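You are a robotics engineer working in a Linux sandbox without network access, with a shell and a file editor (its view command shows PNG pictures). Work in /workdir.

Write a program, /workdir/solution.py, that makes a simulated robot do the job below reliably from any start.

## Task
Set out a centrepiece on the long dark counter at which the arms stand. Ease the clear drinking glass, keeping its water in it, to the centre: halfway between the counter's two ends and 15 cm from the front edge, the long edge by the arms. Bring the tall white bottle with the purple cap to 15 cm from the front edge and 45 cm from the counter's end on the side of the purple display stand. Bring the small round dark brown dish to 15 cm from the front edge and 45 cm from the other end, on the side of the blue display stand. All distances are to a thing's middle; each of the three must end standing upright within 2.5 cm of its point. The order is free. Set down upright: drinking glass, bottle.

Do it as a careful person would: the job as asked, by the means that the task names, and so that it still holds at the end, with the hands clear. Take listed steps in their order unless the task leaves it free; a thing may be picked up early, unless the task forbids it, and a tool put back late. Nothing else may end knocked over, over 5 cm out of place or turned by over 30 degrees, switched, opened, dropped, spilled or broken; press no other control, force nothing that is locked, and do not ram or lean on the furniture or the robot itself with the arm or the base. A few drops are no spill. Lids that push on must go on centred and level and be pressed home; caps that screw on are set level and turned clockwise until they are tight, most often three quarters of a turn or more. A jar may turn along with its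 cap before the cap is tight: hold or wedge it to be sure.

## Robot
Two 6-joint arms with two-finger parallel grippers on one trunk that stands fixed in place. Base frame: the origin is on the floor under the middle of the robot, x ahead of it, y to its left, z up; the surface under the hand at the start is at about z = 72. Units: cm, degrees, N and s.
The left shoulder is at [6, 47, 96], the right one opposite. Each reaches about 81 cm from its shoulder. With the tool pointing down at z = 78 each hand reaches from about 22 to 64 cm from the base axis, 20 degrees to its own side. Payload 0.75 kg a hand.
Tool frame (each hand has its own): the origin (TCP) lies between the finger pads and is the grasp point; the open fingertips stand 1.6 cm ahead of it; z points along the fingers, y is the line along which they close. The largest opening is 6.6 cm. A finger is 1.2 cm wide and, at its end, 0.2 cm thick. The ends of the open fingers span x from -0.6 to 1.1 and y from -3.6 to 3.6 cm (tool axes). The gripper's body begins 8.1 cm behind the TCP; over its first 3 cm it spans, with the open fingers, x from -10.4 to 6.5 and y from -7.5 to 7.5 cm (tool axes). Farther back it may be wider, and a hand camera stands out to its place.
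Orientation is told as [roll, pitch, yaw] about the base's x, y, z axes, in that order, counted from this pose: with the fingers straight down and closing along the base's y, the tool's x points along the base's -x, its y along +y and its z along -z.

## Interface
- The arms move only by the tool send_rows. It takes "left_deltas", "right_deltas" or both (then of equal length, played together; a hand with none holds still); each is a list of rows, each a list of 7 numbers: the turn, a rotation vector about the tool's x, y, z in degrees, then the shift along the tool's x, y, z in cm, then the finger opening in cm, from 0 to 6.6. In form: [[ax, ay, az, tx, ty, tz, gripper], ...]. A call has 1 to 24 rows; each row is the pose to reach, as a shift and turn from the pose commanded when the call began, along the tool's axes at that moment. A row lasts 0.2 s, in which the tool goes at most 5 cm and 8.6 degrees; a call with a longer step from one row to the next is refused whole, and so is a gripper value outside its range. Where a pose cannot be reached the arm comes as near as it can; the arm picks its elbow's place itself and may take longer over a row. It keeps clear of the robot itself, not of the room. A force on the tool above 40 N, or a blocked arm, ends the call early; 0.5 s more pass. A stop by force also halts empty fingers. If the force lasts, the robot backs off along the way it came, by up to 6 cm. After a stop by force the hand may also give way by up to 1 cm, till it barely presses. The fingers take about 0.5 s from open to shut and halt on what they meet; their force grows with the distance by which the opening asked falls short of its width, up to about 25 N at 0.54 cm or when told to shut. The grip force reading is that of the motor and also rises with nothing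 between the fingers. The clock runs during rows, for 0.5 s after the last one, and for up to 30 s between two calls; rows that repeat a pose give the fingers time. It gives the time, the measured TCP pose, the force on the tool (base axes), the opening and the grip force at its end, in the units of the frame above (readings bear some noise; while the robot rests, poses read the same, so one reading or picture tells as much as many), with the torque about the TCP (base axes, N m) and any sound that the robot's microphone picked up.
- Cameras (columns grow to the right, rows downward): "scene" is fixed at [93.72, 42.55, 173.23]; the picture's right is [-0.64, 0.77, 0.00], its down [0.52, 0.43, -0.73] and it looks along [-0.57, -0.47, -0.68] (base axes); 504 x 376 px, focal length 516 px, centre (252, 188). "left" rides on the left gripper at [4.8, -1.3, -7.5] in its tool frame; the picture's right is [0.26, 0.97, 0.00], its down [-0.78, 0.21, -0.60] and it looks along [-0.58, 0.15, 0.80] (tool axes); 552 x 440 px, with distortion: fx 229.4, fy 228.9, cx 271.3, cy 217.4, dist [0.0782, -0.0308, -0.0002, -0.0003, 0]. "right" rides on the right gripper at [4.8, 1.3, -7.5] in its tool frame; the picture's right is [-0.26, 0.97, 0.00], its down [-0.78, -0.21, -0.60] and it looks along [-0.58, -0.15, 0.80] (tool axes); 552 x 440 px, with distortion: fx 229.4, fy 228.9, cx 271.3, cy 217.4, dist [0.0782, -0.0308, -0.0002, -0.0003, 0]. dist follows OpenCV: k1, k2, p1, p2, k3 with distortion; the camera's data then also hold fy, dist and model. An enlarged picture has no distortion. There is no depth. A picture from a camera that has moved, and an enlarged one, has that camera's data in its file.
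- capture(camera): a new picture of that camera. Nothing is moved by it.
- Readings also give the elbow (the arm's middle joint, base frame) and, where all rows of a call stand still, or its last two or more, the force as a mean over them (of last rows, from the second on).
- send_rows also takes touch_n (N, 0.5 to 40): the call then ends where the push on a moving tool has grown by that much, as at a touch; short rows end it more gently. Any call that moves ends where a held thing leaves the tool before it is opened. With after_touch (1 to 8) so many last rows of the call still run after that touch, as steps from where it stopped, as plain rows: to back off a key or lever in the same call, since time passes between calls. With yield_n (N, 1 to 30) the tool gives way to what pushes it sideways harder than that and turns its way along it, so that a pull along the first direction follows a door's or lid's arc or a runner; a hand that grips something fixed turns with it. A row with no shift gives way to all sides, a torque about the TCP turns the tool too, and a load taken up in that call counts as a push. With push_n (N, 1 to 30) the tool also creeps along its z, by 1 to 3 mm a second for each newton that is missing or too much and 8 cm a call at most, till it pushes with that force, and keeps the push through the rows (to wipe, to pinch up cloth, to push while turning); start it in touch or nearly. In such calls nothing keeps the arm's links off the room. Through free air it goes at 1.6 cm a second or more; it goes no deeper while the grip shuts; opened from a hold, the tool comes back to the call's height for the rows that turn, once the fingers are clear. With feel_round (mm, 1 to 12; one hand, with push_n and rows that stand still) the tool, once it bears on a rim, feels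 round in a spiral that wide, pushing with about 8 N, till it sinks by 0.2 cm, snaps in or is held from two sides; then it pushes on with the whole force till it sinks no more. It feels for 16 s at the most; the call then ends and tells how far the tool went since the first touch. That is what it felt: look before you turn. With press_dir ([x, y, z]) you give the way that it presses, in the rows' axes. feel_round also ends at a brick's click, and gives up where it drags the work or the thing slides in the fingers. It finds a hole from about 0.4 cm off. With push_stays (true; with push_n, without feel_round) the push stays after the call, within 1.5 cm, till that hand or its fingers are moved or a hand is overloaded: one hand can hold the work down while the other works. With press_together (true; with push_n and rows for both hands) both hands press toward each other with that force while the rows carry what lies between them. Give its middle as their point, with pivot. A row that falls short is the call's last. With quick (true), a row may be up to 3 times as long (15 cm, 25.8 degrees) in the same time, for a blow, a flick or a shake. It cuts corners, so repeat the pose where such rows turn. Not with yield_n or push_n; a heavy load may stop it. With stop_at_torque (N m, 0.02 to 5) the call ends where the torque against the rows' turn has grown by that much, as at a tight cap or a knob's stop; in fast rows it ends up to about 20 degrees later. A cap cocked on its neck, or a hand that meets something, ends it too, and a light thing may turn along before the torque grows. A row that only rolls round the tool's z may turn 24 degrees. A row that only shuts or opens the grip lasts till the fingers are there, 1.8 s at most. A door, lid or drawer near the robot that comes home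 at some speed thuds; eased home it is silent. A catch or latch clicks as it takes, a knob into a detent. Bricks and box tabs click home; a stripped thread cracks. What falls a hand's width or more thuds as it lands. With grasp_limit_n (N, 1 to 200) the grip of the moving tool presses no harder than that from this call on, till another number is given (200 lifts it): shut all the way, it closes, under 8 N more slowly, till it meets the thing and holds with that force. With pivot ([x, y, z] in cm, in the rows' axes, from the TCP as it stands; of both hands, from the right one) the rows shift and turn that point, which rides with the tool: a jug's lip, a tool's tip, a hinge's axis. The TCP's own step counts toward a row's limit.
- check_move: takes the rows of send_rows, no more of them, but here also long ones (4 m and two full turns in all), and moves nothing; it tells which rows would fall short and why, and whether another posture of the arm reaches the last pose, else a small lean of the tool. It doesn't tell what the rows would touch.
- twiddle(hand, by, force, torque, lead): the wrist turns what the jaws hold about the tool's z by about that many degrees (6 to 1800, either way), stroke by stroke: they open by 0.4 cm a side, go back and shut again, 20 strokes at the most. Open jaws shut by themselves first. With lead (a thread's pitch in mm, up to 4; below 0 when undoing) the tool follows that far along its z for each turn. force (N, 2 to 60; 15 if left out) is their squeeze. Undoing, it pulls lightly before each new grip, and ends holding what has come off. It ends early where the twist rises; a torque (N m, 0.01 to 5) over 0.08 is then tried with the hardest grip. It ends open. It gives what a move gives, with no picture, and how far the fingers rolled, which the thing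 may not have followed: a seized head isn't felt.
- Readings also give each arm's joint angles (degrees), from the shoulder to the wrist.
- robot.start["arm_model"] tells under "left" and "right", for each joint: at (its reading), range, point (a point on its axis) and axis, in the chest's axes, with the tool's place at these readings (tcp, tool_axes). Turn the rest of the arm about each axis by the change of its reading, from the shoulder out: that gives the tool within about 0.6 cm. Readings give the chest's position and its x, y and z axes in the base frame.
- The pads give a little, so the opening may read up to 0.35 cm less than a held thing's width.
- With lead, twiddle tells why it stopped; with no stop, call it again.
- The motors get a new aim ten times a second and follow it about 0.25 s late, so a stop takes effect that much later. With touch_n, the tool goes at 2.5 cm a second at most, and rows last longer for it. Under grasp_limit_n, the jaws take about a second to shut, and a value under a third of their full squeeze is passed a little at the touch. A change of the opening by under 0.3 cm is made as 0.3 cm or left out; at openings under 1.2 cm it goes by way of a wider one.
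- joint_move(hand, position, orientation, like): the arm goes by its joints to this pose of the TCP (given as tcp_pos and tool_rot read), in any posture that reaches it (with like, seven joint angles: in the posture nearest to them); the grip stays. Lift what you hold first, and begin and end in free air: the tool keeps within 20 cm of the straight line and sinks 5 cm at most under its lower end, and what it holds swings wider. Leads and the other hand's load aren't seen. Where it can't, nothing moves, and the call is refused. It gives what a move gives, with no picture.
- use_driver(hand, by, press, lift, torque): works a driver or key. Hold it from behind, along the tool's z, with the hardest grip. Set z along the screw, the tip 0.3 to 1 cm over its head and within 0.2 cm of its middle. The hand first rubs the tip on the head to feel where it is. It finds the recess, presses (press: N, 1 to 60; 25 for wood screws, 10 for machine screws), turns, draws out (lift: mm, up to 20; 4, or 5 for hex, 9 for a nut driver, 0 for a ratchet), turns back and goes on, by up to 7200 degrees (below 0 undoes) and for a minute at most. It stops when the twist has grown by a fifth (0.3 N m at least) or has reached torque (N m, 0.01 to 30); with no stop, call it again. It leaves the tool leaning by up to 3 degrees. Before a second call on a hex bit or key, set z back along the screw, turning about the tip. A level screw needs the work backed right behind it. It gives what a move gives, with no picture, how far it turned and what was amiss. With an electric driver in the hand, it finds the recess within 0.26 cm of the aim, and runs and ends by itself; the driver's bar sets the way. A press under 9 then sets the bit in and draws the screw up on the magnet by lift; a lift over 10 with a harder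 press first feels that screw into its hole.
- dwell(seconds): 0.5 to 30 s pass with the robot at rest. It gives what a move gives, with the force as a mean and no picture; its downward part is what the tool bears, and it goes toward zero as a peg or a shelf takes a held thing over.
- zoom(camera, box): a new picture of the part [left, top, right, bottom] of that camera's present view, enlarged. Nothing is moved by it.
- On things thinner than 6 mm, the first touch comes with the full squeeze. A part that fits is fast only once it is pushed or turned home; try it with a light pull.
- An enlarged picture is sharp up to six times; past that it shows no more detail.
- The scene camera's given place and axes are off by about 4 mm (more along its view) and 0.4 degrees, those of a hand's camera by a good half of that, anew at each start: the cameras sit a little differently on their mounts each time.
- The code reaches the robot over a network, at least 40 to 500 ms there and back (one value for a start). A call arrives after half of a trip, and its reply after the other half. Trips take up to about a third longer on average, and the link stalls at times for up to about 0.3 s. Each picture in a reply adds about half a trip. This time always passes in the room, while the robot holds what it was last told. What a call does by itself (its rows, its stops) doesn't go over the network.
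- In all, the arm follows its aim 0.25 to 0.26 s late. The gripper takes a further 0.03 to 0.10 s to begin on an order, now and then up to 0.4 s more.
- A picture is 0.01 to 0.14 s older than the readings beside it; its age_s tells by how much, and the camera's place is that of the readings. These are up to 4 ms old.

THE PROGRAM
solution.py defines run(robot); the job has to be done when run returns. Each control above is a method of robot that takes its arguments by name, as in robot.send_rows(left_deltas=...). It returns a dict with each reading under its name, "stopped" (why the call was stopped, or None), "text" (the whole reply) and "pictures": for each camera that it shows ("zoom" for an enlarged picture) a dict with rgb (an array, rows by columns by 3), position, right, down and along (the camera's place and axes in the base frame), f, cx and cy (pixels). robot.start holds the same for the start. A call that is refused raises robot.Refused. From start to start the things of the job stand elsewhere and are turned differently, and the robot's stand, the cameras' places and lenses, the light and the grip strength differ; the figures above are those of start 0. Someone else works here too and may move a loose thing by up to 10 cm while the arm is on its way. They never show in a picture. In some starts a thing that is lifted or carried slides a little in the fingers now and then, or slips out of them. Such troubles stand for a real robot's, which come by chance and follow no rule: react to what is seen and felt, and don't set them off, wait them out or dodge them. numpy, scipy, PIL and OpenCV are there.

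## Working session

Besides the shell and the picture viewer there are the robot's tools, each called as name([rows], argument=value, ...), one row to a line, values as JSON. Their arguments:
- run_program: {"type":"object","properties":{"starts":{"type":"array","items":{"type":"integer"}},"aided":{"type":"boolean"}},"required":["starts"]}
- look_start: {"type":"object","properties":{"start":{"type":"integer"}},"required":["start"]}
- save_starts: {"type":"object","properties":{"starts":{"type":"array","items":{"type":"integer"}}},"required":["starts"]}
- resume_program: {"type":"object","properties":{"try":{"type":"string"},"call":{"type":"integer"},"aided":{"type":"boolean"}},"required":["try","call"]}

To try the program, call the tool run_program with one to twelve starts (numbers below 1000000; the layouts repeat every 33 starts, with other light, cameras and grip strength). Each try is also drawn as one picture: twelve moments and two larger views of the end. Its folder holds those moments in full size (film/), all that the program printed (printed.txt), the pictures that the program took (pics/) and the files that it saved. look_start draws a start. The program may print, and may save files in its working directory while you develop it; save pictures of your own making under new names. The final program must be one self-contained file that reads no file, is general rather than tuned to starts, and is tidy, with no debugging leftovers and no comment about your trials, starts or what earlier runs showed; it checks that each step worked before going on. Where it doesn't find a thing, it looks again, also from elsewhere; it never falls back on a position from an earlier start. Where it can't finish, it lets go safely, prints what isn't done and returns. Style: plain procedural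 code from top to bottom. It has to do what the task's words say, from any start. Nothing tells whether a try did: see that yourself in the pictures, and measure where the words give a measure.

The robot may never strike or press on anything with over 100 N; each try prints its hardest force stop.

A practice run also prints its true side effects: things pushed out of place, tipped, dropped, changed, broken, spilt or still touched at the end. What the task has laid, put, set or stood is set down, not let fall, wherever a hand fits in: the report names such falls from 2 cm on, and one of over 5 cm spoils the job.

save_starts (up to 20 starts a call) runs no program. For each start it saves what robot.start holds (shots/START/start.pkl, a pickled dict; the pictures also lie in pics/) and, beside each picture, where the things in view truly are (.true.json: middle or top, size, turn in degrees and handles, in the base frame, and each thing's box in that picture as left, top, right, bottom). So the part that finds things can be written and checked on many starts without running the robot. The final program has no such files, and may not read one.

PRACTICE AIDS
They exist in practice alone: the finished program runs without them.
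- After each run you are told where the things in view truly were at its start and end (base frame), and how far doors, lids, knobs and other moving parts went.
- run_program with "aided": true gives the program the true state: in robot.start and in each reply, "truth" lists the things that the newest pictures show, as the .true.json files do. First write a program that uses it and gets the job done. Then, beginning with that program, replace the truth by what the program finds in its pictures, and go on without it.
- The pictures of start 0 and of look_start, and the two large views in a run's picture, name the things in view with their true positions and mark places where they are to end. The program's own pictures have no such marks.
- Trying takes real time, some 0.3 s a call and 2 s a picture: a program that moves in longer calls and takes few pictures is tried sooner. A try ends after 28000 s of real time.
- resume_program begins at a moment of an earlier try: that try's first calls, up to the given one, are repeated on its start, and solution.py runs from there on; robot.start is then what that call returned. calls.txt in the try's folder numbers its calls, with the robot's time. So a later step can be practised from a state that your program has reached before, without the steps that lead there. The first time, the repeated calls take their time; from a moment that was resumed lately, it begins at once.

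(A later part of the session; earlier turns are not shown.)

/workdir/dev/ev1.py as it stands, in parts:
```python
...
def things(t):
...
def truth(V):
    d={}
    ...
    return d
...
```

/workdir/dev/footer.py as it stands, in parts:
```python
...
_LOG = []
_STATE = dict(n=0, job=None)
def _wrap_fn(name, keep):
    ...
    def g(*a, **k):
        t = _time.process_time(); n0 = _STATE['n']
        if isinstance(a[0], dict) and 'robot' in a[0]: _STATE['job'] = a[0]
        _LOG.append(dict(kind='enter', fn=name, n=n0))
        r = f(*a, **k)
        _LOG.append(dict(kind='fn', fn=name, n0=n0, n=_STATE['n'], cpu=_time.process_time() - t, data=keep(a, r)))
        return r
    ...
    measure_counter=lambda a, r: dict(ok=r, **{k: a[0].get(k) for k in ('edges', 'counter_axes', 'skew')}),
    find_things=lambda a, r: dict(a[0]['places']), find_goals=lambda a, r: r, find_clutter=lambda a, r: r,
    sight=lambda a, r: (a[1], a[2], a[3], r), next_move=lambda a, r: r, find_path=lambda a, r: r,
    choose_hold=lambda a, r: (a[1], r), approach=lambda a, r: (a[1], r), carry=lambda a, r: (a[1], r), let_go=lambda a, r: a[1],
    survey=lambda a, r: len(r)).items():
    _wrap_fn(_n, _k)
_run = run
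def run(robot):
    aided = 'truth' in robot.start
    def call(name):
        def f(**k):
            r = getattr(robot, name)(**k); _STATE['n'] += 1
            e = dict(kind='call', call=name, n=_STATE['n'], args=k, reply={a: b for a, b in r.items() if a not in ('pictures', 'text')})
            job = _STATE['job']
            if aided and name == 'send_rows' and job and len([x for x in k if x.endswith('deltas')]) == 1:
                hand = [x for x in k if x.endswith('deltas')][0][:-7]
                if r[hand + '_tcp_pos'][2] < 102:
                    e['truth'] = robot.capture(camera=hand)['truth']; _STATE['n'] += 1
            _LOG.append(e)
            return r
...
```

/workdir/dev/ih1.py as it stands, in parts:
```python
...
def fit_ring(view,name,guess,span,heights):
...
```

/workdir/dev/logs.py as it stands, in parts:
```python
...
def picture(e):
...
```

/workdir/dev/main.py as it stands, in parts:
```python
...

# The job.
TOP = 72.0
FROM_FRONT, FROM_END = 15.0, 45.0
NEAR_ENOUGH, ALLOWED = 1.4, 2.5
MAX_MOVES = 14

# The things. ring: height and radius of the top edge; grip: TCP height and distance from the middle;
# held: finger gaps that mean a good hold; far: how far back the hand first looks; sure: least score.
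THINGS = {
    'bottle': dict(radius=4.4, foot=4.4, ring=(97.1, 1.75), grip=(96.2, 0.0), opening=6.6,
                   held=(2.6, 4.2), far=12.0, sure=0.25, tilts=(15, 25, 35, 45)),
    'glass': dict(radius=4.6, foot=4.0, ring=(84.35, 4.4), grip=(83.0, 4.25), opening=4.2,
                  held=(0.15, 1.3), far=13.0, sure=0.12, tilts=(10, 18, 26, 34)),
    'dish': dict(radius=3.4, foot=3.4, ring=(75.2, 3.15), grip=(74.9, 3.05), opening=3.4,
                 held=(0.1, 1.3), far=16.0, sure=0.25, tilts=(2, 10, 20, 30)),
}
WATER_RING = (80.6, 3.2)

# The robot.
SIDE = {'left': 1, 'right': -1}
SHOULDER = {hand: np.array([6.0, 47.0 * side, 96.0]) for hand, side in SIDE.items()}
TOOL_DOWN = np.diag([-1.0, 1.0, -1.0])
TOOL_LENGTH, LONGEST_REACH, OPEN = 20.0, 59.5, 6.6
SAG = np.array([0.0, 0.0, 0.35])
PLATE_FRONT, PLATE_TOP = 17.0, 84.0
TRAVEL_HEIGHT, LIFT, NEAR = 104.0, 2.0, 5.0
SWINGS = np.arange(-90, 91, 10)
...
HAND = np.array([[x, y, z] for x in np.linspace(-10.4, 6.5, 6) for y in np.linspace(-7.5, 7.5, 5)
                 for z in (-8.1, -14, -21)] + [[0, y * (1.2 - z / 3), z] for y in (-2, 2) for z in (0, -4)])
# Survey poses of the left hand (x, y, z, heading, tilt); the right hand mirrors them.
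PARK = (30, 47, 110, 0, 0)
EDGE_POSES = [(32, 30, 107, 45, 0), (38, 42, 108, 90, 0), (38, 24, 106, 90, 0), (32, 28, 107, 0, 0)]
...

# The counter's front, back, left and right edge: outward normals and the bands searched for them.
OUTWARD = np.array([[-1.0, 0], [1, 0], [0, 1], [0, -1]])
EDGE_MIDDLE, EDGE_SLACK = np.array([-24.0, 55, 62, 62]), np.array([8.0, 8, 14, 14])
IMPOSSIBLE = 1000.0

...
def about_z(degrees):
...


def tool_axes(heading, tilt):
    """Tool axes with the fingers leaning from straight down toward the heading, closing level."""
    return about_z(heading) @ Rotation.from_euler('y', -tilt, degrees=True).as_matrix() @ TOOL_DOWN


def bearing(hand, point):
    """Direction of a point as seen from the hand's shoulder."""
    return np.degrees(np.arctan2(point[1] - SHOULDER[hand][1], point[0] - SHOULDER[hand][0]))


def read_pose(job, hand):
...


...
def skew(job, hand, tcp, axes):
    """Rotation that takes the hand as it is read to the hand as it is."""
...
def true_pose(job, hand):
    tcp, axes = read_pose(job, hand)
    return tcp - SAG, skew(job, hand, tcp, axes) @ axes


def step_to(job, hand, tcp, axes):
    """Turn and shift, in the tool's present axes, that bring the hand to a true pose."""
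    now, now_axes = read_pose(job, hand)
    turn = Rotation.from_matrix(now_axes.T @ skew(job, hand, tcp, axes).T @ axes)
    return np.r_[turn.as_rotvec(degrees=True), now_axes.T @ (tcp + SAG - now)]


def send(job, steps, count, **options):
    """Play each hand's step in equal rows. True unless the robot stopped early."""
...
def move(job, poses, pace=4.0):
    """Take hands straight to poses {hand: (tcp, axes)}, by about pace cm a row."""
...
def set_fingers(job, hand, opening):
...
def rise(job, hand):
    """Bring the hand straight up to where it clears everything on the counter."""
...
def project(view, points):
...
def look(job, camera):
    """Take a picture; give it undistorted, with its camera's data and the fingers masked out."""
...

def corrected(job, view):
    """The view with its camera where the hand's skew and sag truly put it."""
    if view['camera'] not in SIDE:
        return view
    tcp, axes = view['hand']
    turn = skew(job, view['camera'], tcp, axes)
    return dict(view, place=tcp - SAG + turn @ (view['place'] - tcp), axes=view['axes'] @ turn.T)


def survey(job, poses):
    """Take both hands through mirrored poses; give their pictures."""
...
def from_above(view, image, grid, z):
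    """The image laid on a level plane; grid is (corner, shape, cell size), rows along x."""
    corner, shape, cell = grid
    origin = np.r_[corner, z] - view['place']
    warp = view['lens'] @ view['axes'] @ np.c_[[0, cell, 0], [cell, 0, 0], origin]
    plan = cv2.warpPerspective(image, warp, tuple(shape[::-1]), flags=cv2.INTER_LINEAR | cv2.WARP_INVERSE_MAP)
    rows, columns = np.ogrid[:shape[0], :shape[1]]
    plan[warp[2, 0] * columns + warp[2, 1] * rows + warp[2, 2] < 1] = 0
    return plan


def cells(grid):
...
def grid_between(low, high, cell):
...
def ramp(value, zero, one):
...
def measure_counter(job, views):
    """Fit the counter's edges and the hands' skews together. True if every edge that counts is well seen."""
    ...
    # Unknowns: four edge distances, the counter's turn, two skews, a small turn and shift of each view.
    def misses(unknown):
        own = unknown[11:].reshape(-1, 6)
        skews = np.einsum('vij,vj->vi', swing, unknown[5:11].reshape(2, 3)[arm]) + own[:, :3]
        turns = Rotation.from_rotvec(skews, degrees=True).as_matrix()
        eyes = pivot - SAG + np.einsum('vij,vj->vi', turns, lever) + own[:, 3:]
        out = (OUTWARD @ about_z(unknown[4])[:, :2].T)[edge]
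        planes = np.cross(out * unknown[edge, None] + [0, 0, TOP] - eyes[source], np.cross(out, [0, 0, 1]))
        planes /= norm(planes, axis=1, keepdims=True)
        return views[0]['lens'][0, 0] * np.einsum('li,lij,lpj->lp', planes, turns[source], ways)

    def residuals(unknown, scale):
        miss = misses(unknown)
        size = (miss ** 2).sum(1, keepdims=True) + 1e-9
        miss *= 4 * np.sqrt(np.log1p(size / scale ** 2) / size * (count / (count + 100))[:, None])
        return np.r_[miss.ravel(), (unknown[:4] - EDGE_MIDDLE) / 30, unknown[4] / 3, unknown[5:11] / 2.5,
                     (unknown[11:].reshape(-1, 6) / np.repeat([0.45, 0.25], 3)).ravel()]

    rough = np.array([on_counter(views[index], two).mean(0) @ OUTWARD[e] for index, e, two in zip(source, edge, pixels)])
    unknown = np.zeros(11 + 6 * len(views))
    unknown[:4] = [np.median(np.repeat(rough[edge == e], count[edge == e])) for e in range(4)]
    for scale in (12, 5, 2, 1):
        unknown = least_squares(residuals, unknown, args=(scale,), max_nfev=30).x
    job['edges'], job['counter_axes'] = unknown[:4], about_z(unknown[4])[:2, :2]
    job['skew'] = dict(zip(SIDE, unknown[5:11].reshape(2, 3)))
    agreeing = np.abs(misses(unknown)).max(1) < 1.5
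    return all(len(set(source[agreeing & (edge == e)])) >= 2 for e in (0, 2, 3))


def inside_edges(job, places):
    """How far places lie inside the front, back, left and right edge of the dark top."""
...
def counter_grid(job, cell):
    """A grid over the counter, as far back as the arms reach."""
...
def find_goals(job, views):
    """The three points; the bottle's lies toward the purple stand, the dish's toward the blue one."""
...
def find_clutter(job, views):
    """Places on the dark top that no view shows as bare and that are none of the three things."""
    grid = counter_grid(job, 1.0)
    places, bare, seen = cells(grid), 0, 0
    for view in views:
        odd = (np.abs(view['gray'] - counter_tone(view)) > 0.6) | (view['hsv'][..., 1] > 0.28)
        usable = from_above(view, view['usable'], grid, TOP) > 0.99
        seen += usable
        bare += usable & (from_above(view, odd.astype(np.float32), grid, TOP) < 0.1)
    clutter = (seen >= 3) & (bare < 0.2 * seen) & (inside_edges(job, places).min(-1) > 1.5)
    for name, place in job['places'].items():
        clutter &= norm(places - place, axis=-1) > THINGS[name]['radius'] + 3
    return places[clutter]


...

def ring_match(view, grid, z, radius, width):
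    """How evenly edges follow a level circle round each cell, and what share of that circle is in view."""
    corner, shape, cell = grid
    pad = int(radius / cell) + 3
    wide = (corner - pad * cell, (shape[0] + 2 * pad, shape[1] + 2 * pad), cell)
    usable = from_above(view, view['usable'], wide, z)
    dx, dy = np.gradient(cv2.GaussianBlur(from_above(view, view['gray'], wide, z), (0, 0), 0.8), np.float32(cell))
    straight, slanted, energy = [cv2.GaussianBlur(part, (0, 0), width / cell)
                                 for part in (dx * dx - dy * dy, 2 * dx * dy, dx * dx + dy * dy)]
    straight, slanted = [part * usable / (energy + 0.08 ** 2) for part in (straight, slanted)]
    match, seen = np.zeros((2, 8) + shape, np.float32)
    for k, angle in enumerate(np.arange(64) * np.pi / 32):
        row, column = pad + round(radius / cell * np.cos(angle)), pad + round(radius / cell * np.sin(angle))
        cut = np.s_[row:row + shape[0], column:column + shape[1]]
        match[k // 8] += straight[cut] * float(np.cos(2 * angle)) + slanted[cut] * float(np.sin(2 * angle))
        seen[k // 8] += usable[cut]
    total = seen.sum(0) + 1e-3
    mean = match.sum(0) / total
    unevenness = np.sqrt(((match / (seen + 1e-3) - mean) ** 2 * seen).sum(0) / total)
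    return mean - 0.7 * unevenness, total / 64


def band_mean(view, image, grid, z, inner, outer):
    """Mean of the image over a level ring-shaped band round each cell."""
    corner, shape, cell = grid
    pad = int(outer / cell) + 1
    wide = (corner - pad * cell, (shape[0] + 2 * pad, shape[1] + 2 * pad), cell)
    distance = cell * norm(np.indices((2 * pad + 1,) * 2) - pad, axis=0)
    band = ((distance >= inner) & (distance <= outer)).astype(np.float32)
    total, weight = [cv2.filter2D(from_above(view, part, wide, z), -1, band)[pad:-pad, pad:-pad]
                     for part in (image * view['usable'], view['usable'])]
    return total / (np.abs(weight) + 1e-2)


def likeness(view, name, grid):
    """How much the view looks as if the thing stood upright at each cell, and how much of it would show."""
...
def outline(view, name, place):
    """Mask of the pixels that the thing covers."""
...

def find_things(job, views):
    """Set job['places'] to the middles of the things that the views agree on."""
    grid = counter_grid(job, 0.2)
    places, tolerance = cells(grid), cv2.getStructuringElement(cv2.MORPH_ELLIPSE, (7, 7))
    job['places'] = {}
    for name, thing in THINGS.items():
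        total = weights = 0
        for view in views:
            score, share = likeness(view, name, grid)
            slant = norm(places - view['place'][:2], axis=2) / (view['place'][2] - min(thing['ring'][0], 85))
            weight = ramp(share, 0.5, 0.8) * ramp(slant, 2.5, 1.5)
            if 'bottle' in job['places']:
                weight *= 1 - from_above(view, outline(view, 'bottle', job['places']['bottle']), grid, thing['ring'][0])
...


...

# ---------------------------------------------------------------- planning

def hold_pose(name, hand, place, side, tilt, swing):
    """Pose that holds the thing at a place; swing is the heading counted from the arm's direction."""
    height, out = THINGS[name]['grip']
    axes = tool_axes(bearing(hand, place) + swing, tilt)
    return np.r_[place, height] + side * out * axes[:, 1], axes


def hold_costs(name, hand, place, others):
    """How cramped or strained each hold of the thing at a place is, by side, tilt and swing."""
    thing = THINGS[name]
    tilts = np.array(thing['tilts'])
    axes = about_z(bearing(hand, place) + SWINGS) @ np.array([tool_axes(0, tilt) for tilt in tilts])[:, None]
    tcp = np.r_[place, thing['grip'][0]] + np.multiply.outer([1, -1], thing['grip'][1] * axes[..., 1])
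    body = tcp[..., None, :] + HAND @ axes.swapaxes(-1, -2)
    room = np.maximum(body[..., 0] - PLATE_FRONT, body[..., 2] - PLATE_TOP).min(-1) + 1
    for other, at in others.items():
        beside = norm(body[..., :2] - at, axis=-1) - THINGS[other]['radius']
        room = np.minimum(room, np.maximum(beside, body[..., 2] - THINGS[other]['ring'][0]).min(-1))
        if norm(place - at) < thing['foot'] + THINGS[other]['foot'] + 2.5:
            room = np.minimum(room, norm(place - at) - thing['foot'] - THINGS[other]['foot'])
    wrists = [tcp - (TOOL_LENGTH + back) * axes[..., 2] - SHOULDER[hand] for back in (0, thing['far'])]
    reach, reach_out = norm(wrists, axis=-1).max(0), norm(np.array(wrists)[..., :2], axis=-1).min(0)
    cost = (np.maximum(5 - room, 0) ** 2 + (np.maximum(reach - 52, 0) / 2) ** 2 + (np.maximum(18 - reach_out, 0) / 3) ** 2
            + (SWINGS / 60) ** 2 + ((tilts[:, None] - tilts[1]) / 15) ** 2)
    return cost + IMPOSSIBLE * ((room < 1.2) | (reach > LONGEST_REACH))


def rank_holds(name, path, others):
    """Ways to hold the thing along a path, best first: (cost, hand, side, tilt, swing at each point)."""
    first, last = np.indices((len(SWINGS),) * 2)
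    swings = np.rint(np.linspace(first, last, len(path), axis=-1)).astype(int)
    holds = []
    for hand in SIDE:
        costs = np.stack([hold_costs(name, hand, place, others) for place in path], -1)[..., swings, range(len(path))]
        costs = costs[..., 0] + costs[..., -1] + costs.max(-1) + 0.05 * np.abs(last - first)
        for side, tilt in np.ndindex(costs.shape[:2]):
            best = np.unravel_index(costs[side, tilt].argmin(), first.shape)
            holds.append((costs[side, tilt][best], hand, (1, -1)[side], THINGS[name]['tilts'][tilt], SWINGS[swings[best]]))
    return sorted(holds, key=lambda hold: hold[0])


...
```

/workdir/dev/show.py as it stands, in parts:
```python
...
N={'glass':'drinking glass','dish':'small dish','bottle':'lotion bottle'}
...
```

View /workdir/v/z.png

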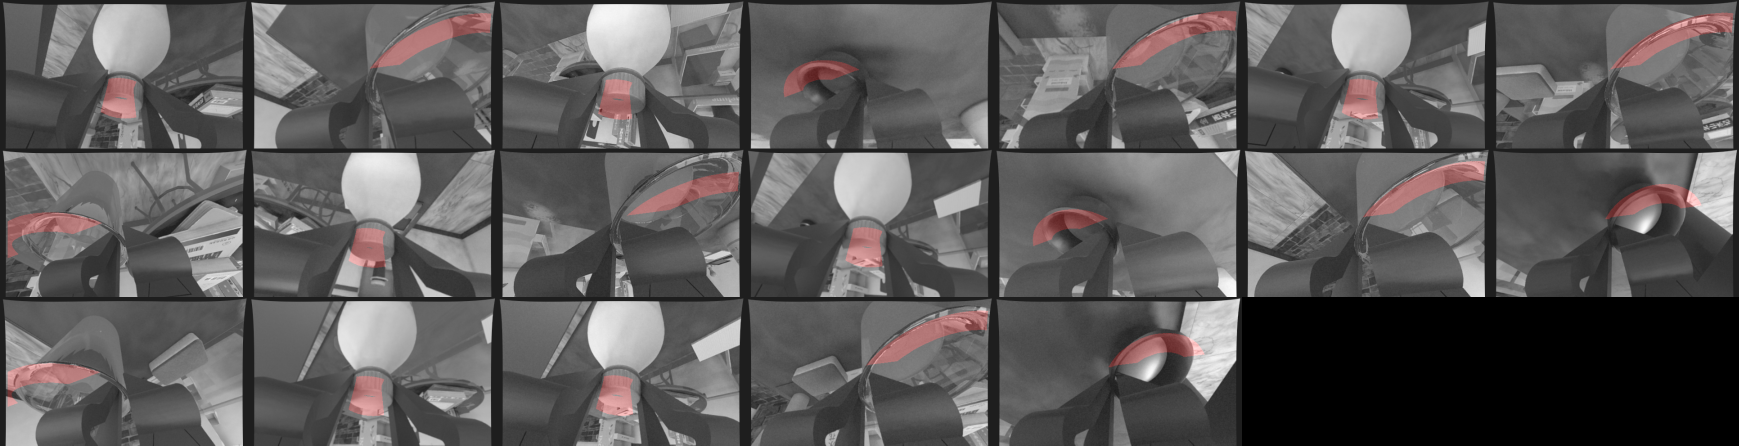

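```bash
cd /workdir/dev; cp main.py main_v1.py; python - <<'E'
s=open('main.py').read()
def rep(a,b,n=1):
    global s
    assert s.count(a)>=1,a
    s=s.replace(a,b)
def between(a,b,new):
    global s
    i=s.index(a);j=s.index(b,i) if b else len(s)
    s=s[:i]+new+s[j:]
between("# The job.","# The robot.",'''# The job.
TOP = 72.0
FROM_FRONT, FROM_END = 15.0, 45.0
NEAR_ENOUGH, ALLOWED = 1.2, 2.5
MOST_TRIES = 10

# The things. radius, foot: widest radius and radius low down; ring: height and radius of the top edge;
# sure: least score of a find; grip: the TCP's height and distance from the middle; flare: slope of the
# wall that is pinched; held: finger gaps of a good hold; far: distance from which the hand takes aim.
THINGS = {
    'bottle': dict(radius=4.4, foot=4.4, ring=(97.1, 1.75), sure=0.4, grip=(96.0, 0.0), flare=0,
                   tilts=(15, 25, 35, 45), opening=6.6, held=(2.6, 4.2), far=12.0),
    'glass': dict(radius=4.6, foot=4.0, ring=(84.35, 4.4), sure=0.16, grip=(82.8, 3.95), flare=5,
                  tilts=(6, 12, 18, 24), opening=4.8, held=(0.12, 1.0), far=13.0),
    'dish': dict(radius=3.4, foot=3.4, ring=(75.2, 3.15), sure=0.23, grip=(74.8, 3.0), flare=10,
                 tilts=(0, 8, 16, 24), opening=3.4, held=(0.12, 1.0), far=16.0),
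}
WATER_RING = (80.6, 3.2)

''')
rep("TRAVEL_HEIGHT, LIFT, NEAR = 104.0, 2.0, 5.0","TRAVEL_HEIGHT, LIFT, NEAR, STRIDE, EMPTY_GAP = 104.0, 2.0, 5.0, 3.0, 0.12")
between("PARK = (30","# The counter's front",'''PARK = (27, 46, 116, 0, 0)
EDGE_POSES = [(32, 30, 107, 45, 0), (38, 42, 108, 90, 0), (38, 24, 106, 90, 0), (32, 28, 107, 0, 0), (38, 25, 108, -90, 25)]
THING_POSES = [(32, 38, 116, -60, 5), (27, 20, 117, 0, 0), (42, 22, 112, 0, 8), (42, 46, 114, 0, 5), PARK]
SPARE_POSES = [(30, 46, 116, -90, 0), (34, 18, 114, -30, 5), (46, 34, 110, 0, 20), (34, 26, 112, 60, 0), PARK]

''')
between("def tool_axes","def bearing",'''def tool_axes(heading, tilt, lean=0):
    """Tool axes with the fingers tilted from straight down toward the heading, and leaning to its left."""
    angles = np.stack(np.broadcast_arrays(heading, lean, -np.asarray(tilt)), -1)
    return Rotation.from_euler('ZXY', angles.reshape(-1, 3), degrees=True).as_matrix().reshape(*angles.shape, 3) @ TOOL_DOWN


''')
rep("    return tcp - SAG, skew(job, hand, tcp, axes) @ axes","    return tcp, skew(job, hand, tcp, axes) @ axes")
rep("now_axes.T @ (tcp + SAG - now)]","now_axes.T @ (tcp - now)]")
rep("def corrected(job, view):","def corrected(job, view, sag=SAG):")
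rep("place=tcp - SAG + turn @","place=tcp - sag + turn @")
between("def find_things","# ---------------------------------------------------------------- planning",'''def fit_ring(view, name, guess, span, heights=(0,)):
    """Score and middle of the best match for the thing's top edge near a guess, at heights along the line of sight."""
    radius, fits = THINGS[name]['ring'][1], []
    for up in heights:
        middle = guess + (guess - view['place']) * up / (guess[2] - view['place'][2])
        grid = grid_between(middle[:2] - span, middle[:2] + span, radius / 40)
        score, share = ring_match(view, grid, middle[2], radius, radius / 35)
        score *= ramp(share, 0.2, 0.5)
        fits.append((score.max() - 0.05 * up ** 2, *cells(grid).reshape(-1, 2)[score.argmax()], middle[2]))
    score, *middle = max(fits)
    return score, np.array(middle)


def find_things(job, views):
    """Middles of the things that the views agree on. Steep views that the bottle doesn't block count most."""
    grid = counter_grid(job, 0.2)
    places, tolerance = cells(grid), cv2.getStructuringElement(cv2.MORPH_ELLIPSE, (7, 7))
    found = {}
    for name, thing in THINGS.items():
        z, total, weights = thing['ring'][0], 0, []
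        for view in views:
            score, share = likeness(view, name, grid)
            slant = norm(places - view['place'][:2], axis=2) / (view['place'][2] - min(z, 85))
            weight = ramp(share, 0.5, 0.8) * ramp(slant, 1.6, 0.9)
            if 'bottle' in found:
                weight *= 1 - from_above(view, outline(view, 'bottle', found['bottle']), grid, z)
            total += cv2.dilate(score * (weight > 0), tolerance) * weight
            weights.append(weight.astype(np.float32))
        score = cv2.GaussianBlur(total / (sum(weights) + 1), (0, 0), 2)
        for place in found.values():
            score[norm(places - place, axis=2) < 5.5] = 0
        best = np.unravel_index(score.argmax(), score.shape)
        if score[best] > thing['sure']:
            found[name] = places[best]
    return found


def locate_things(job, views):
    """Find the things in the views and the scene picture; where one is missing, look again from elsewhere."""
    views = [corrected(job, view) for view in views + [look(job, 'scene')]]
    job['seen'] = find_things(job, views)
    if len(job['seen']) < len(THINGS):
        job['seen'] = find_things(job, views + [corrected(job, view) for view in survey(job, SPARE_POSES)])
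    job['places'].update(job['seen'])


def sight(job, hand, name, guess, span):
    """Middle of the thing's top edge from one close picture, or None if it isn't near the guess."""
    heights = np.arange(-1, 1.1, 0.2) if name == 'bottle' else (0,)
    score, middle = fit_ring(corrected(job, look(job, hand), 0), name, guess, span, heights)
    return middle if score > 0.22 else None


def edge_pattern(view):
    """Direction of the edges at each pixel, whichever side of them is brighter."""
    return np.dstack(edge_directions(view['gray'], 1.0, 2.0, 0.02))


def mark_hold(job, name, hand, middle):
    """Note the finger gap and how the gripped top edge looks to the hand's camera."""
    view = corrected(job, look(job, hand), 0)
    ring = project(view, middle + THINGS[name]['ring'][1] * about_z(np.arange(0, 360, 6))[..., 0])
    band = cv2.polylines(np.zeros_like(view['gray']), [ring.astype(np.int32)], True, 1, 61) * view['usable']
    return job['reading'][hand + '_finger_gap'], edge_pattern(view) * band[..., None]


def still_held(job, hand, mark):
    """Whether the thing sits in the fingers as it did. A slide shows as a shift up the picture."""
    gap, pattern = mark
    padded = np.pad(edge_pattern(look(job, hand)), ((50, 50), (3, 3), (0, 0)))
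    match = cv2.matchTemplate(padded, pattern, cv2.TM_CCORR).max(1) / (pattern ** 2).sum()
    return abs(job['reading'][hand + '_finger_gap'] - gap) < 0.2 and abs(match.argmax() - 50) < 12 and match.max() > 0.3


''')
between("def ring_match","    match, seen = np.zeros",'''def edge_directions(gray, sharpness, width, faint):
    """Cosine and sine of twice the direction of the edges, fading out for slopes below faint."""
    dx, dy = np.gradient(cv2.GaussianBlur(gray, (0, 0), sharpness))
    straight, slanted, energy = [cv2.GaussianBlur(part, (0, 0), width)
                                 for part in (dx * dx - dy * dy, 2 * dx * dy, dx * dx + dy * dy)]
    return np.array([straight, slanted]) / (energy + faint ** 2)


def padded_grid(grid, radius):
    corner, shape, cell = grid
    pad = int(radius / cell) + 3
    return pad, (corner - pad * cell, (shape[0] + 2 * pad, shape[1] + 2 * pad), cell)


def ring_match(view, grid, z, radius, width):
    """How evenly edges follow a level circle round each cell, and what share of that circle is in view."""
    _, shape, cell = grid
    pad, wide = padded_grid(grid, radius)
    usable = from_above(view, view['usable'], wide, z)
    straight, slanted = usable * edge_directions(from_above(view, view['gray'], wide, z), 0.8, width / cell, 0.08 * cell)
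''')
between("    corner, shape, cell = grid\n    pad = int(outer","    band = ((distance","""    pad, wide = padded_grid(grid, outer)
    distance = grid[2] * norm(np.indices((2 * pad + 1,) * 2) - pad, axis=0)
""")
between("def hold_pose",None,'''def hold_pose(name, hand, place, side, tilt, swing):
    """Pose that holds the thing at a place, on its left (1) or right (-1) side, swung from the arm's direction."""
    height, out = THINGS[name]['grip']
    heading = np.radians(bearing(hand, place) + swing)
    tcp = np.broadcast_arrays(place[0] - side * out * np.sin(heading), place[1] + side * out * np.cos(heading), height)
    return np.stack(tcp, -1), tool_axes(np.degrees(heading), tilt, -side * THINGS[name]['flare'])


def hold_costs(name, hand, place, others):
    """How cramped or strained each hold of the thing at a place is, by side, tilt and swing."""
    thing = THINGS[name]
    side, tilt, swing = np.meshgrid((1, -1), thing['tilts'], SWINGS, indexing='ij')
    tcp, axes = hold_pose(name, hand, place, side, tilt, swing)
    body = tcp[..., None, :] + HAND @ axes.swapaxes(-1, -2)
    room = np.maximum(body[..., 0] - PLATE_FRONT, body[..., 2] - PLATE_TOP).min(-1) + 1
    for other, at in others.items():
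        beside = np.hypot(body[..., 0] - at[0], body[..., 1] - at[1]) - THINGS[other]['radius']
        room = np.minimum(room, np.maximum(beside, body[..., 2] - THINGS[other]['ring'][0]).min(-1))
    wrists = np.array([tcp - (TOOL_LENGTH + back) * axes[..., 2] - SHOULDER[hand] for back in (0, thing['far'])])
    reach, reach_out = norm(wrists, axis=-1).max(0), norm(wrists[..., :2], axis=-1).min(0)
    cost = (np.maximum(5 - room, 0) ** 2 + (np.maximum(reach - 53, 0) / 2) ** 2 + (np.maximum(18 - reach_out, 0) / 3) ** 2
            + (swing / 60) ** 2 + ((tilt - thing['tilts'][1]) / 15) ** 2)
    return cost + IMPOSSIBLE * ((room < 1.2) | (reach > LONGEST_REACH))


def rank_holds(name, path, others):
    """Ways to hold the thing along a path, best first: (cost, hand, side, tilt, first and last swing)."""
    first, last = np.indices((len(SWINGS),) * 2)
    swings = np.rint(np.linspace(first, last, len(path), axis=-1)).astype(int)
    holds = []
    for hand in SIDE:
        costs = np.stack([hold_costs(name, hand, place, others) for place in path], -1)[..., swings, range(len(path))]
        costs = costs[..., 0] + costs[..., -1] + costs.max(-1) + 0.05 * np.abs(last - first)
        for side, tilt in np.ndindex(costs.shape[:2]):
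            ends = np.unravel_index(costs[side, tilt].argmin(), first.shape)
            holds.append((costs[side, tilt][ends], hand, (1, -1)[side], THINGS[name]['tilts'][tilt], SWINGS[list(ends)]))
    return sorted(holds, key=lambda hold: hold[0])


def spaced(points, stride):
    """The line through the points, cut into equal steps of at most one stride."""
    covered = np.r_[0, norm(np.diff(points, axis=0), axis=1).cumsum()]
    marks = np.linspace(0, covered[-1], int(covered[-1] / stride) + 2)
    return np.c_[np.interp(marks, covered, points[:, 0]), np.interp(marks, covered, points[:, 1])]


def find_path(job, name, start, target, others):
    """The way round the other things, over the dark top where it can be, and its cost beyond a free straight line."""
    grid = counter_grid(job, 1.0)
    places, foot = cells(grid), THINGS[name]['foot']
    inside = inside_edges(job, places) - foot
    cost = (1 + 0.3 * ramp(inside[..., 1], 2, -2) + 20 * ramp(inside[..., [0, 2, 3]].min(-1), 3, -1) ** 2
            + 50 * ramp(job['clutter'] - foot, 5, -1) ** 2)
    for other, at in others.items():
        gap = norm(places - at, axis=-1) - foot - THINGS[other]['foot']
        taller = THINGS[other]['ring'][0] > THINGS[name]['ring'][0]
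        cost += 100 * ramp(gap, 4, 0) ** 2 + 2 * ramp(gap, 15 if taller else 7, 0) ** 2
    index, cost, places = np.arange(cost.size).reshape(cost.shape), cost.ravel(), places.reshape(-1, 2)
    hops = np.dot([(0, 1), (1, 0), (1, 1), (1, -1), (1, 2), (1, -2), (2, 1), (2, -1)], [index.shape[1], 1])
    tails = np.tile(index[:-2, 2:-2].ravel(), len(hops))
    heads = tails + np.repeat(hops, len(tails) // len(hops))
    lengths = norm(places[heads] - places[tails], axis=1) * (cost[heads] + cost[tails]) / 2
    node, end = [norm(places - point, axis=1).argmin() for point in (start, target)]
    remaining, onward = dijkstra(coo_matrix((lengths, (tails, heads)), (cost.size,) * 2), False, end, True)
    extra, points = remaining[node] - norm(target - start), [start]
    while onward[node] >= 0 and onward[node] != end:
        node = onward[node]
        points.append(places[node])
    return np.array(points + [target]), extra


def plan_move(job, places, name, target):
    """Cost, path and ranked holds for taking one thing to a target while the things stand at these places."""
    others = {other: at for other, at in places.items() if other != name}
    path, extra = find_path(job, name, places[name], target, others)
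    holds = rank_holds(name, spaced(path, 2 * STRIDE), others)
    taken = any(norm(target - at) < THINGS[name]['foot'] + THINGS[other]['foot'] + 1.5 for other, at in others.items())
    return holds[0][0] + 0.15 * extra + IMPOSSIBLE * taken, spaced(path, STRIDE), holds


def sequence_cost(job, moves):
    """Cost of making the moves (name, target) one after the other; early trouble weighs most."""
    places, total = job['places'], 0
    for done, (name, target) in enumerate(moves):
        total += plan_move(job, places, name, target)[0] * (1 - 0.02 * done)
        places = {**places, name: target}
    return total


def next_move(job, names):
    """The thing to move next and where to: its goal, or a spare spot if the things are in each other's way."""
    orders = list(permutations([(name, job['goals'][name]) for name in names]))
    plans = [(sequence_cost(job, order), order[0]) for order in orders]
    if min(cost for cost, _ in plans) > 2 * EXTRA_MOVE:
        for order in orders:
            name = order[-1][0]
            for spot in job['places'][name] + 12 * about_z(np.arange(0, 360, 45))[:, :2, 0]:
                if inside_edges(job, spot).min() > 7:
                    plans.append((sequence_cost(job, ((name, spot),) + order) + EXTRA_MOVE, (name, spot)))
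    return min(plans, key=lambda plan: plan[0])[1]


def backed(pose, distance):
    tcp, axes = pose
    return tcp - distance * axes[:, 2], axes


def shifted(pose, shift):
    return pose[0] + shift, pose[1]


def overhead(pose):
    return shifted(pose, UP * max(TRAVEL_HEIGHT - pose[0][2], 0))


def choose_hold(job, name, target):
    """The hand and its poses along the way, for the best hold that the robot confirms; None if there is none."""
    thing = THINGS[name]
    total, path, holds = plan_move(job, job['places'], name, target)
    for cost, hand, side, tilt, ends in holds[:8]:
        if max(total, cost) >= IMPOSSIBLE:
            break
        swings = np.linspace(*ends, len(path))
        poses = [hold_pose(name, hand, place, side, tilt, swing) for place, swing in zip(path, swings)]
        far = backed(poses[0], thing['far'])
        route = [overhead(far), far] + poses[:-1:len(poses) // 8 + 1] + [poses[-1], overhead(poses[-1])]
        rows = [step_to(job, hand, *pose).tolist() + [thing['opening']] for pose in route]
        if 'row' not in str(job['robot'].check_move(**{hand + '_deltas': rows}).get(hand + ' hand would fall short')):
            return hand, poses
    return None


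# ---------------------------------------------------------------- handling

def approach(job, name, hand, pose):
    """Bring the open fingers round the thing by sight. Give the middle of its top edge, or None if that fails."""
    thing = THINGS[name]
    planned = np.r_[job['places'][name], thing['ring'][0]]
    job['opening'][hand] = thing['opening']
    far = backed(pose, thing['far'])
    if not (move(job, {hand: overhead(far)}) and move(job, {hand: far}, 3)):
        return None
    middle = sight(job, hand, name, planned, 3.5)
    if middle is None or not move(job, {hand: backed(shifted(pose, middle - planned), NEAR)}, 1.5):
        return None
    closer = sight(job, hand, name, middle, 2.5)
    if closer is None or norm(closer - middle) > 1.5:
        return None
    middle = (middle + closer) / 2
    for back, pace in ((2, 1.0), (0, 0.7)):
        stage = backed(shifted(pose, middle - planned), back)
        if not move(job, {hand: stage}, pace) or true_pose(job, hand)[0][2] > stage[0][2] + 1:
            return None
    between = sight(job, hand, name, middle, 2.5)
    return middle if between is not None and norm(between - middle) < 1.8 else None


def carry(job, name, hand, poses, middle):
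    """Grip the thing, lift it a little and take it through the poses. False as soon as the hold is in doubt."""
    job['holds'][hand] = name
    set_fingers(job, hand, 0.0)
    least, most = THINGS[name]['held']
    if not least < job['reading'][hand + '_finger_gap'] < most:
        return False
    mark = mark_hold(job, name, hand, middle)
    start = true_pose(job, hand)[0], poses[0][1]
    level = start[0][2] - poses[0][0][2]
    lift = [shifted(start, UP * LIFT)] * 2
    travel = [shifted(pose, UP * (level + LIFT)) for pose in poses[1:]]
    lower = [shifted(poses[-1], UP * (level + height)) for height in (1.2, 0.6)]
    return all(move(job, {hand: pose}, 0.7) and still_held(job, hand, mark) for pose in lift + travel + lower)


def let_go(job, hand):
    """Lower what the hand holds till the counter bears it, open the fingers and draw the hand clear."""
    name, job['holds'][hand] = job['holds'][hand], None
    if name:
        if job['reading'][hand + '_finger_gap'] > EMPTY_GAP:
            send(job, {hand: np.zeros(6)}, 20, push_n=4, press_dir=(-UP @ read_pose(job, hand)[1]).tolist())
        else:
            move(job, {hand: shifted(true_pose(job, hand), 2 * UP)}, 0.7)
        set_fingers(job, hand, THINGS[name]['opening'])
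    pose = true_pose(job, hand)
    if pose[0][2] < TRAVEL_HEIGHT - 1:
        move(job, {hand: backed(pose, 7)}, 1.2)
        rise(job, hand)


def bring(job, name, hand, poses):
    """Take one thing along the poses and leave it standing. True if it got all the way."""
    middle = approach(job, name, hand, poses[0])
    arrived = middle is not None and carry(job, name, hand, poses, middle)
    let_go(job, hand)
    if not arrived:
        print(f"{'The fingers did not get round' if middle is None else 'The hold gave way on'} the {name}; looking again.")
    return arrived


# ---------------------------------------------------------------- the job

def misses(job):
    return {name: place - job['goals'][name] for name, place in job['seen'].items()}


def set_out(job):
    """Measure the counter, then move things and look again until all three stand at their goals."""
    for hand in SIDE:
        rise(job, hand)
    views = survey(job, EDGE_POSES + THING_POSES)
    if not measure_counter(job, views):
        views += survey(job, SPARE_POSES + EDGE_POSES + [PARK])
        if not measure_counter(job, views):
            print("The counter's edges were not found.")
            return
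    locate_things(job, views)
    views = [corrected(job, view) for view in views]
    job['goals'], job['clutter'] = find_goals(job, views), find_clutter(job, views)

    tries, placings, drift = (dict.fromkeys(THINGS, 0) for _ in range(3))
    stuck = set()
    while True:
        names = [name for name, miss in misses(job).items() if name not in stuck and tries[name] < MOST_TRIES
                 and norm(miss) > min(NEAR_ENOUGH + 0.2 * placings[name], ALLOWED - 0.3)]
        if not names:
            return
        name, target = next_move(job, names)
        to_goal = target is job['goals'][name]
        hold = choose_hold(job, name, target - drift[name] * to_goal)
        if hold is None:
            stuck.add(name)
            continue
        stuck.clear()
        tries[name] += 1
        arrived = bring(job, name, *hold)
        locate_things(job, survey(job, THING_POSES))
        if arrived and to_goal and name in job['seen']:
            placings[name] += 1
            if norm(misses(job)[name]) < 4:
                drift[name] = drift[name] + 0.7 * misses(job)[name]


def run(robot):
    job = dict(robot=robot, reading=robot.start, skew={hand: np.zeros(3) for hand in SIDE},
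               opening=dict.fromkeys(SIDE, OPEN), holds=dict.fromkeys(SIDE), places={}, seen={}, goals={})
    try:
        set_out(job)
    except robot.Refused as refusal:
        print('The robot refused a call:', refusal)
        for hand in SIDE:
            let_go(job, hand)
    for name in THINGS:
        if name in job['seen'] and job['goals']:
            miss = norm(misses(job)[name])
            print(f"{'Done' if miss < ALLOWED else 'Not done'}: the {name} is {miss:.1f} cm from its point.")
        else:
            print(f'Not done: the {name} was not seen standing on the counter.')
''')
rep("IMPOSSIBLE = 1000.0","\n# Planning costs.\nEXTRA_MOVE, IMPOSSIBLE = 15.0, 1000.0")
rep("TOOL_DOWN = np.diag([-1.0, 1.0, -1.0])","TOOL_DOWN, UP = np.diag([-1.0, 1.0, -1.0]), np.array([0.0, 0.0, 1.0])")
rep('"""Places on the dark top that no view shows as bare and that are none of the three things."""','"""Distance from each cell to the nearest patch of the dark top that something else stands on."""')
rep("    return places[clutter]","    return cv2.distanceTransform((~clutter).astype(np.uint8), cv2.DIST_L2, 5)")
rep("    def misses(unknown):","    def pixel_errors(unknown):");rep("miss = misses(unknown)","miss = pixel_errors(unknown)");rep("np.abs(misses(unknown))","np.abs(pixel_errors(unknown))")
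open('main.py','w').write(s)
s=open('footer.py').read()
rep("find_things=lambda a, r: dict(a[0]['places'])","find_things=lambda a, r: dict(r)")
rep(" find_path=lambda a, r: r,"," still_held=lambda a, r: r, mark_hold=lambda a, r: a[3],")
rep("choose_hold=lambda a, r: (a[1], r)","choose_hold=lambda a, r: (a[1], r and (r[0], *_STATE['hold'][2:4], _STATE['hold'][4]), a[2], r and r[1])")
rep("_run = run","""_run = run
_hp = hold_pose
def hold_pose(name, hand, place, side, tilt, swing):
    if np.isscalar(side):
        h = _STATE.get('hold')
        _STATE['hold'] = (name, hand, side, tilt, np.array([swing if place is None or np.allclose(place, _STATE['job']['places'][name]) else h[4][0], swing]))
    return _hp(name, hand, place, side, tilt, swing)""")
rep("if r[hand + '_tcp_pos'][2] < 102:","if r[hand + '_tcp_pos'][2] < 102 and not (job['holds'][hand] and _STATE.get('marked')):")
rep("        _LOG.append(dict(kind='enter', fn=name, n=n0))","        _LOG.append(dict(kind='enter', fn=name, n=n0))\n        if name in ('mark_hold', 'let_go'): _STATE['marked'] = name == 'mark_hold'")
open('footer.py','w').write(s)
E
cat main.py footer.py > ../solution.py
cat > plan1.py <<'E'
import sys,time;sys.path.insert(0,'..')
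import os;os.chdir('..');from tt import truth;os.chdir('dev')
import main as m,numpy as np,cv2
from show import N
def mkjob(i):
    d=truth(i) if os.path.exists('shots') else None
    t=d['table top']['top'];xf=round(t[0]-35.7);yc=t[1]
    job=dict(edges=np.array([-xf,xf+30,yc+62,62-yc]),counter_axes=np.eye(2),places={k:np.array(d[v]['centre'][:2]) for k,v in N.items()},
      goals={k:np.array([xf+15,yc+o]) for k,o in(('bottle',17),('glass',0),('dish',-17))})
    P=m.cells(m.counter_grid(job,1.0));c=(np.abs(P-[xf+28,yc-47])<[2.5,4.5]).all(-1)
    job['clutter']=cv2.distanceTransform((~c).astype(np.uint8),cv2.DIST_L2,5);return job
def play(job):
    out=[];t0=time.time()
    for _ in range(7):
        names=[n for n in N if np.linalg.norm(job['places'][n]-job['goals'][n])>1.2]
        if not names: break
        name,t=m.next_move(job,names);c,path,h=m.plan_move(job,job['places'],name,t)
        out.append('%s%s %.0f/%.0f %s%+d t%d s%d/%d'%(name[0],'' if t is job['goals'][name] else '(park %d,%d)'%tuple(t),c,h[0][0],h[0][1][0],*h[0][2:4],*h[0][4]));job['places'][name]=t
    return ' | '.join(out)+' %.0fs'%(time.time()-t0)
if __name__=='__main__':
    os.chdir('..')
    for i in range(20): print(i,play(mkjob(i)))
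E
python plan1.py
```

```text
0 d 0/0 r+1 t8 s0/0 | b 1/0 l+1 t25 s0/0 | g 3/0 r-1 t12 s0/0 0s
1 d 1/1 r+1 t8 s-30/0 | g 1/0 r+1 t12 s0/0 | b -0/0 l+1 t25 s0/0 0s
2 b 0/0 l+1 t25 s0/0 | g 10/4 r+1 t24 s10/30 | d 12/10 r-1 t8 s-40/-10 0s
3 g 1/0 r+1 t12 s10/10 | d 0/0 r-1 t8 s0/0 | b 0/0 l+1 t25 s20/10 0s
4 g 1/0 r+1 t12 s0/0 | d 1/0 r-1 t8 s-20/-10 | b 1/0 l+1 t25 s0/0 0s
5 d 0/0 r-1 t8 s-10/-10 | g 2/0 r+1 t12 s0/0 | b 0/0 l+1 t25 s0/0 0s
6 g 1/0 r-1 t12 s0/0 | b 0/0 l+1 t25 s0/0 | d 1/1 r-1 t8 s-30/-10 0s
7 g 2/1 r-1 t18 s-10/-20 | b -0/0 l+1 t25 s0/0 | d 0/0 r-1 t8 s0/0 0s
8 d 0/0 r-1 t8 s0/0 | g 2/0 r-1 t12 s0/0 | b 1/0 l+1 t25 s0/0 0s
9 g 0/0 r+1 t12 s0/0 | b 1/0 l+1 t25 s0/0 | d 4/3 r-1 t8 s70/10 0s
10 g 2/0 r+1 t12 s0/0 | b 0/0 l+1 t25 s0/0 | d 1/1 r-1 t8 s-30/-10 0s
11 g 0/0 r-1 t12 s0/0 | b -0/0 l+1 t25 s0/0 | d 0/0 r-1 t8 s0/0 0s
12 g 1/0 r+1 t12 s0/0 | b 0/0 l+1 t25 s0/0 | d 0/0 r-1 t8 s0/0 0s
13 g 0/0 r+1 t12 s0/0 | b 0/0 l+1 t25 s0/0 | d 0/0 r-1 t8 s0/0 0s
14 d 0/0 r+1 t8 s0/0 | g 1/0 r+1 t12 s10/10 | b 0/0 l+1 t25 s0/0 0s
15 d 0/0 r+1 t8 s0/0 | g 2/0 r-1 t12 s0/0 | b -0/0 l+1 t25 s0/0 0s
16 g 0/0 r+1 t12 s10/10 | b 0/0 l+1 t25 s0/0 | d 0/0 r-1 t8 s-10/-10 0s
17 d 0/0 r-1 t8 s0/0 | g 3/0 r+1 t12 s10/20 | b 0/0 l+1 t25 s0/0 0s
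18 g 1/0 r+1 t12 s10/10 | b 1/0 l+1 t25 s20/10 | d 6/5 r-1 t0 s-70/-10 0s
19 g 1/0 r-1 t12 s0/0 | b 0/0 l+1 t25 s0/0 | d 0/0 r-1 t8 s-10/-10 0s
```

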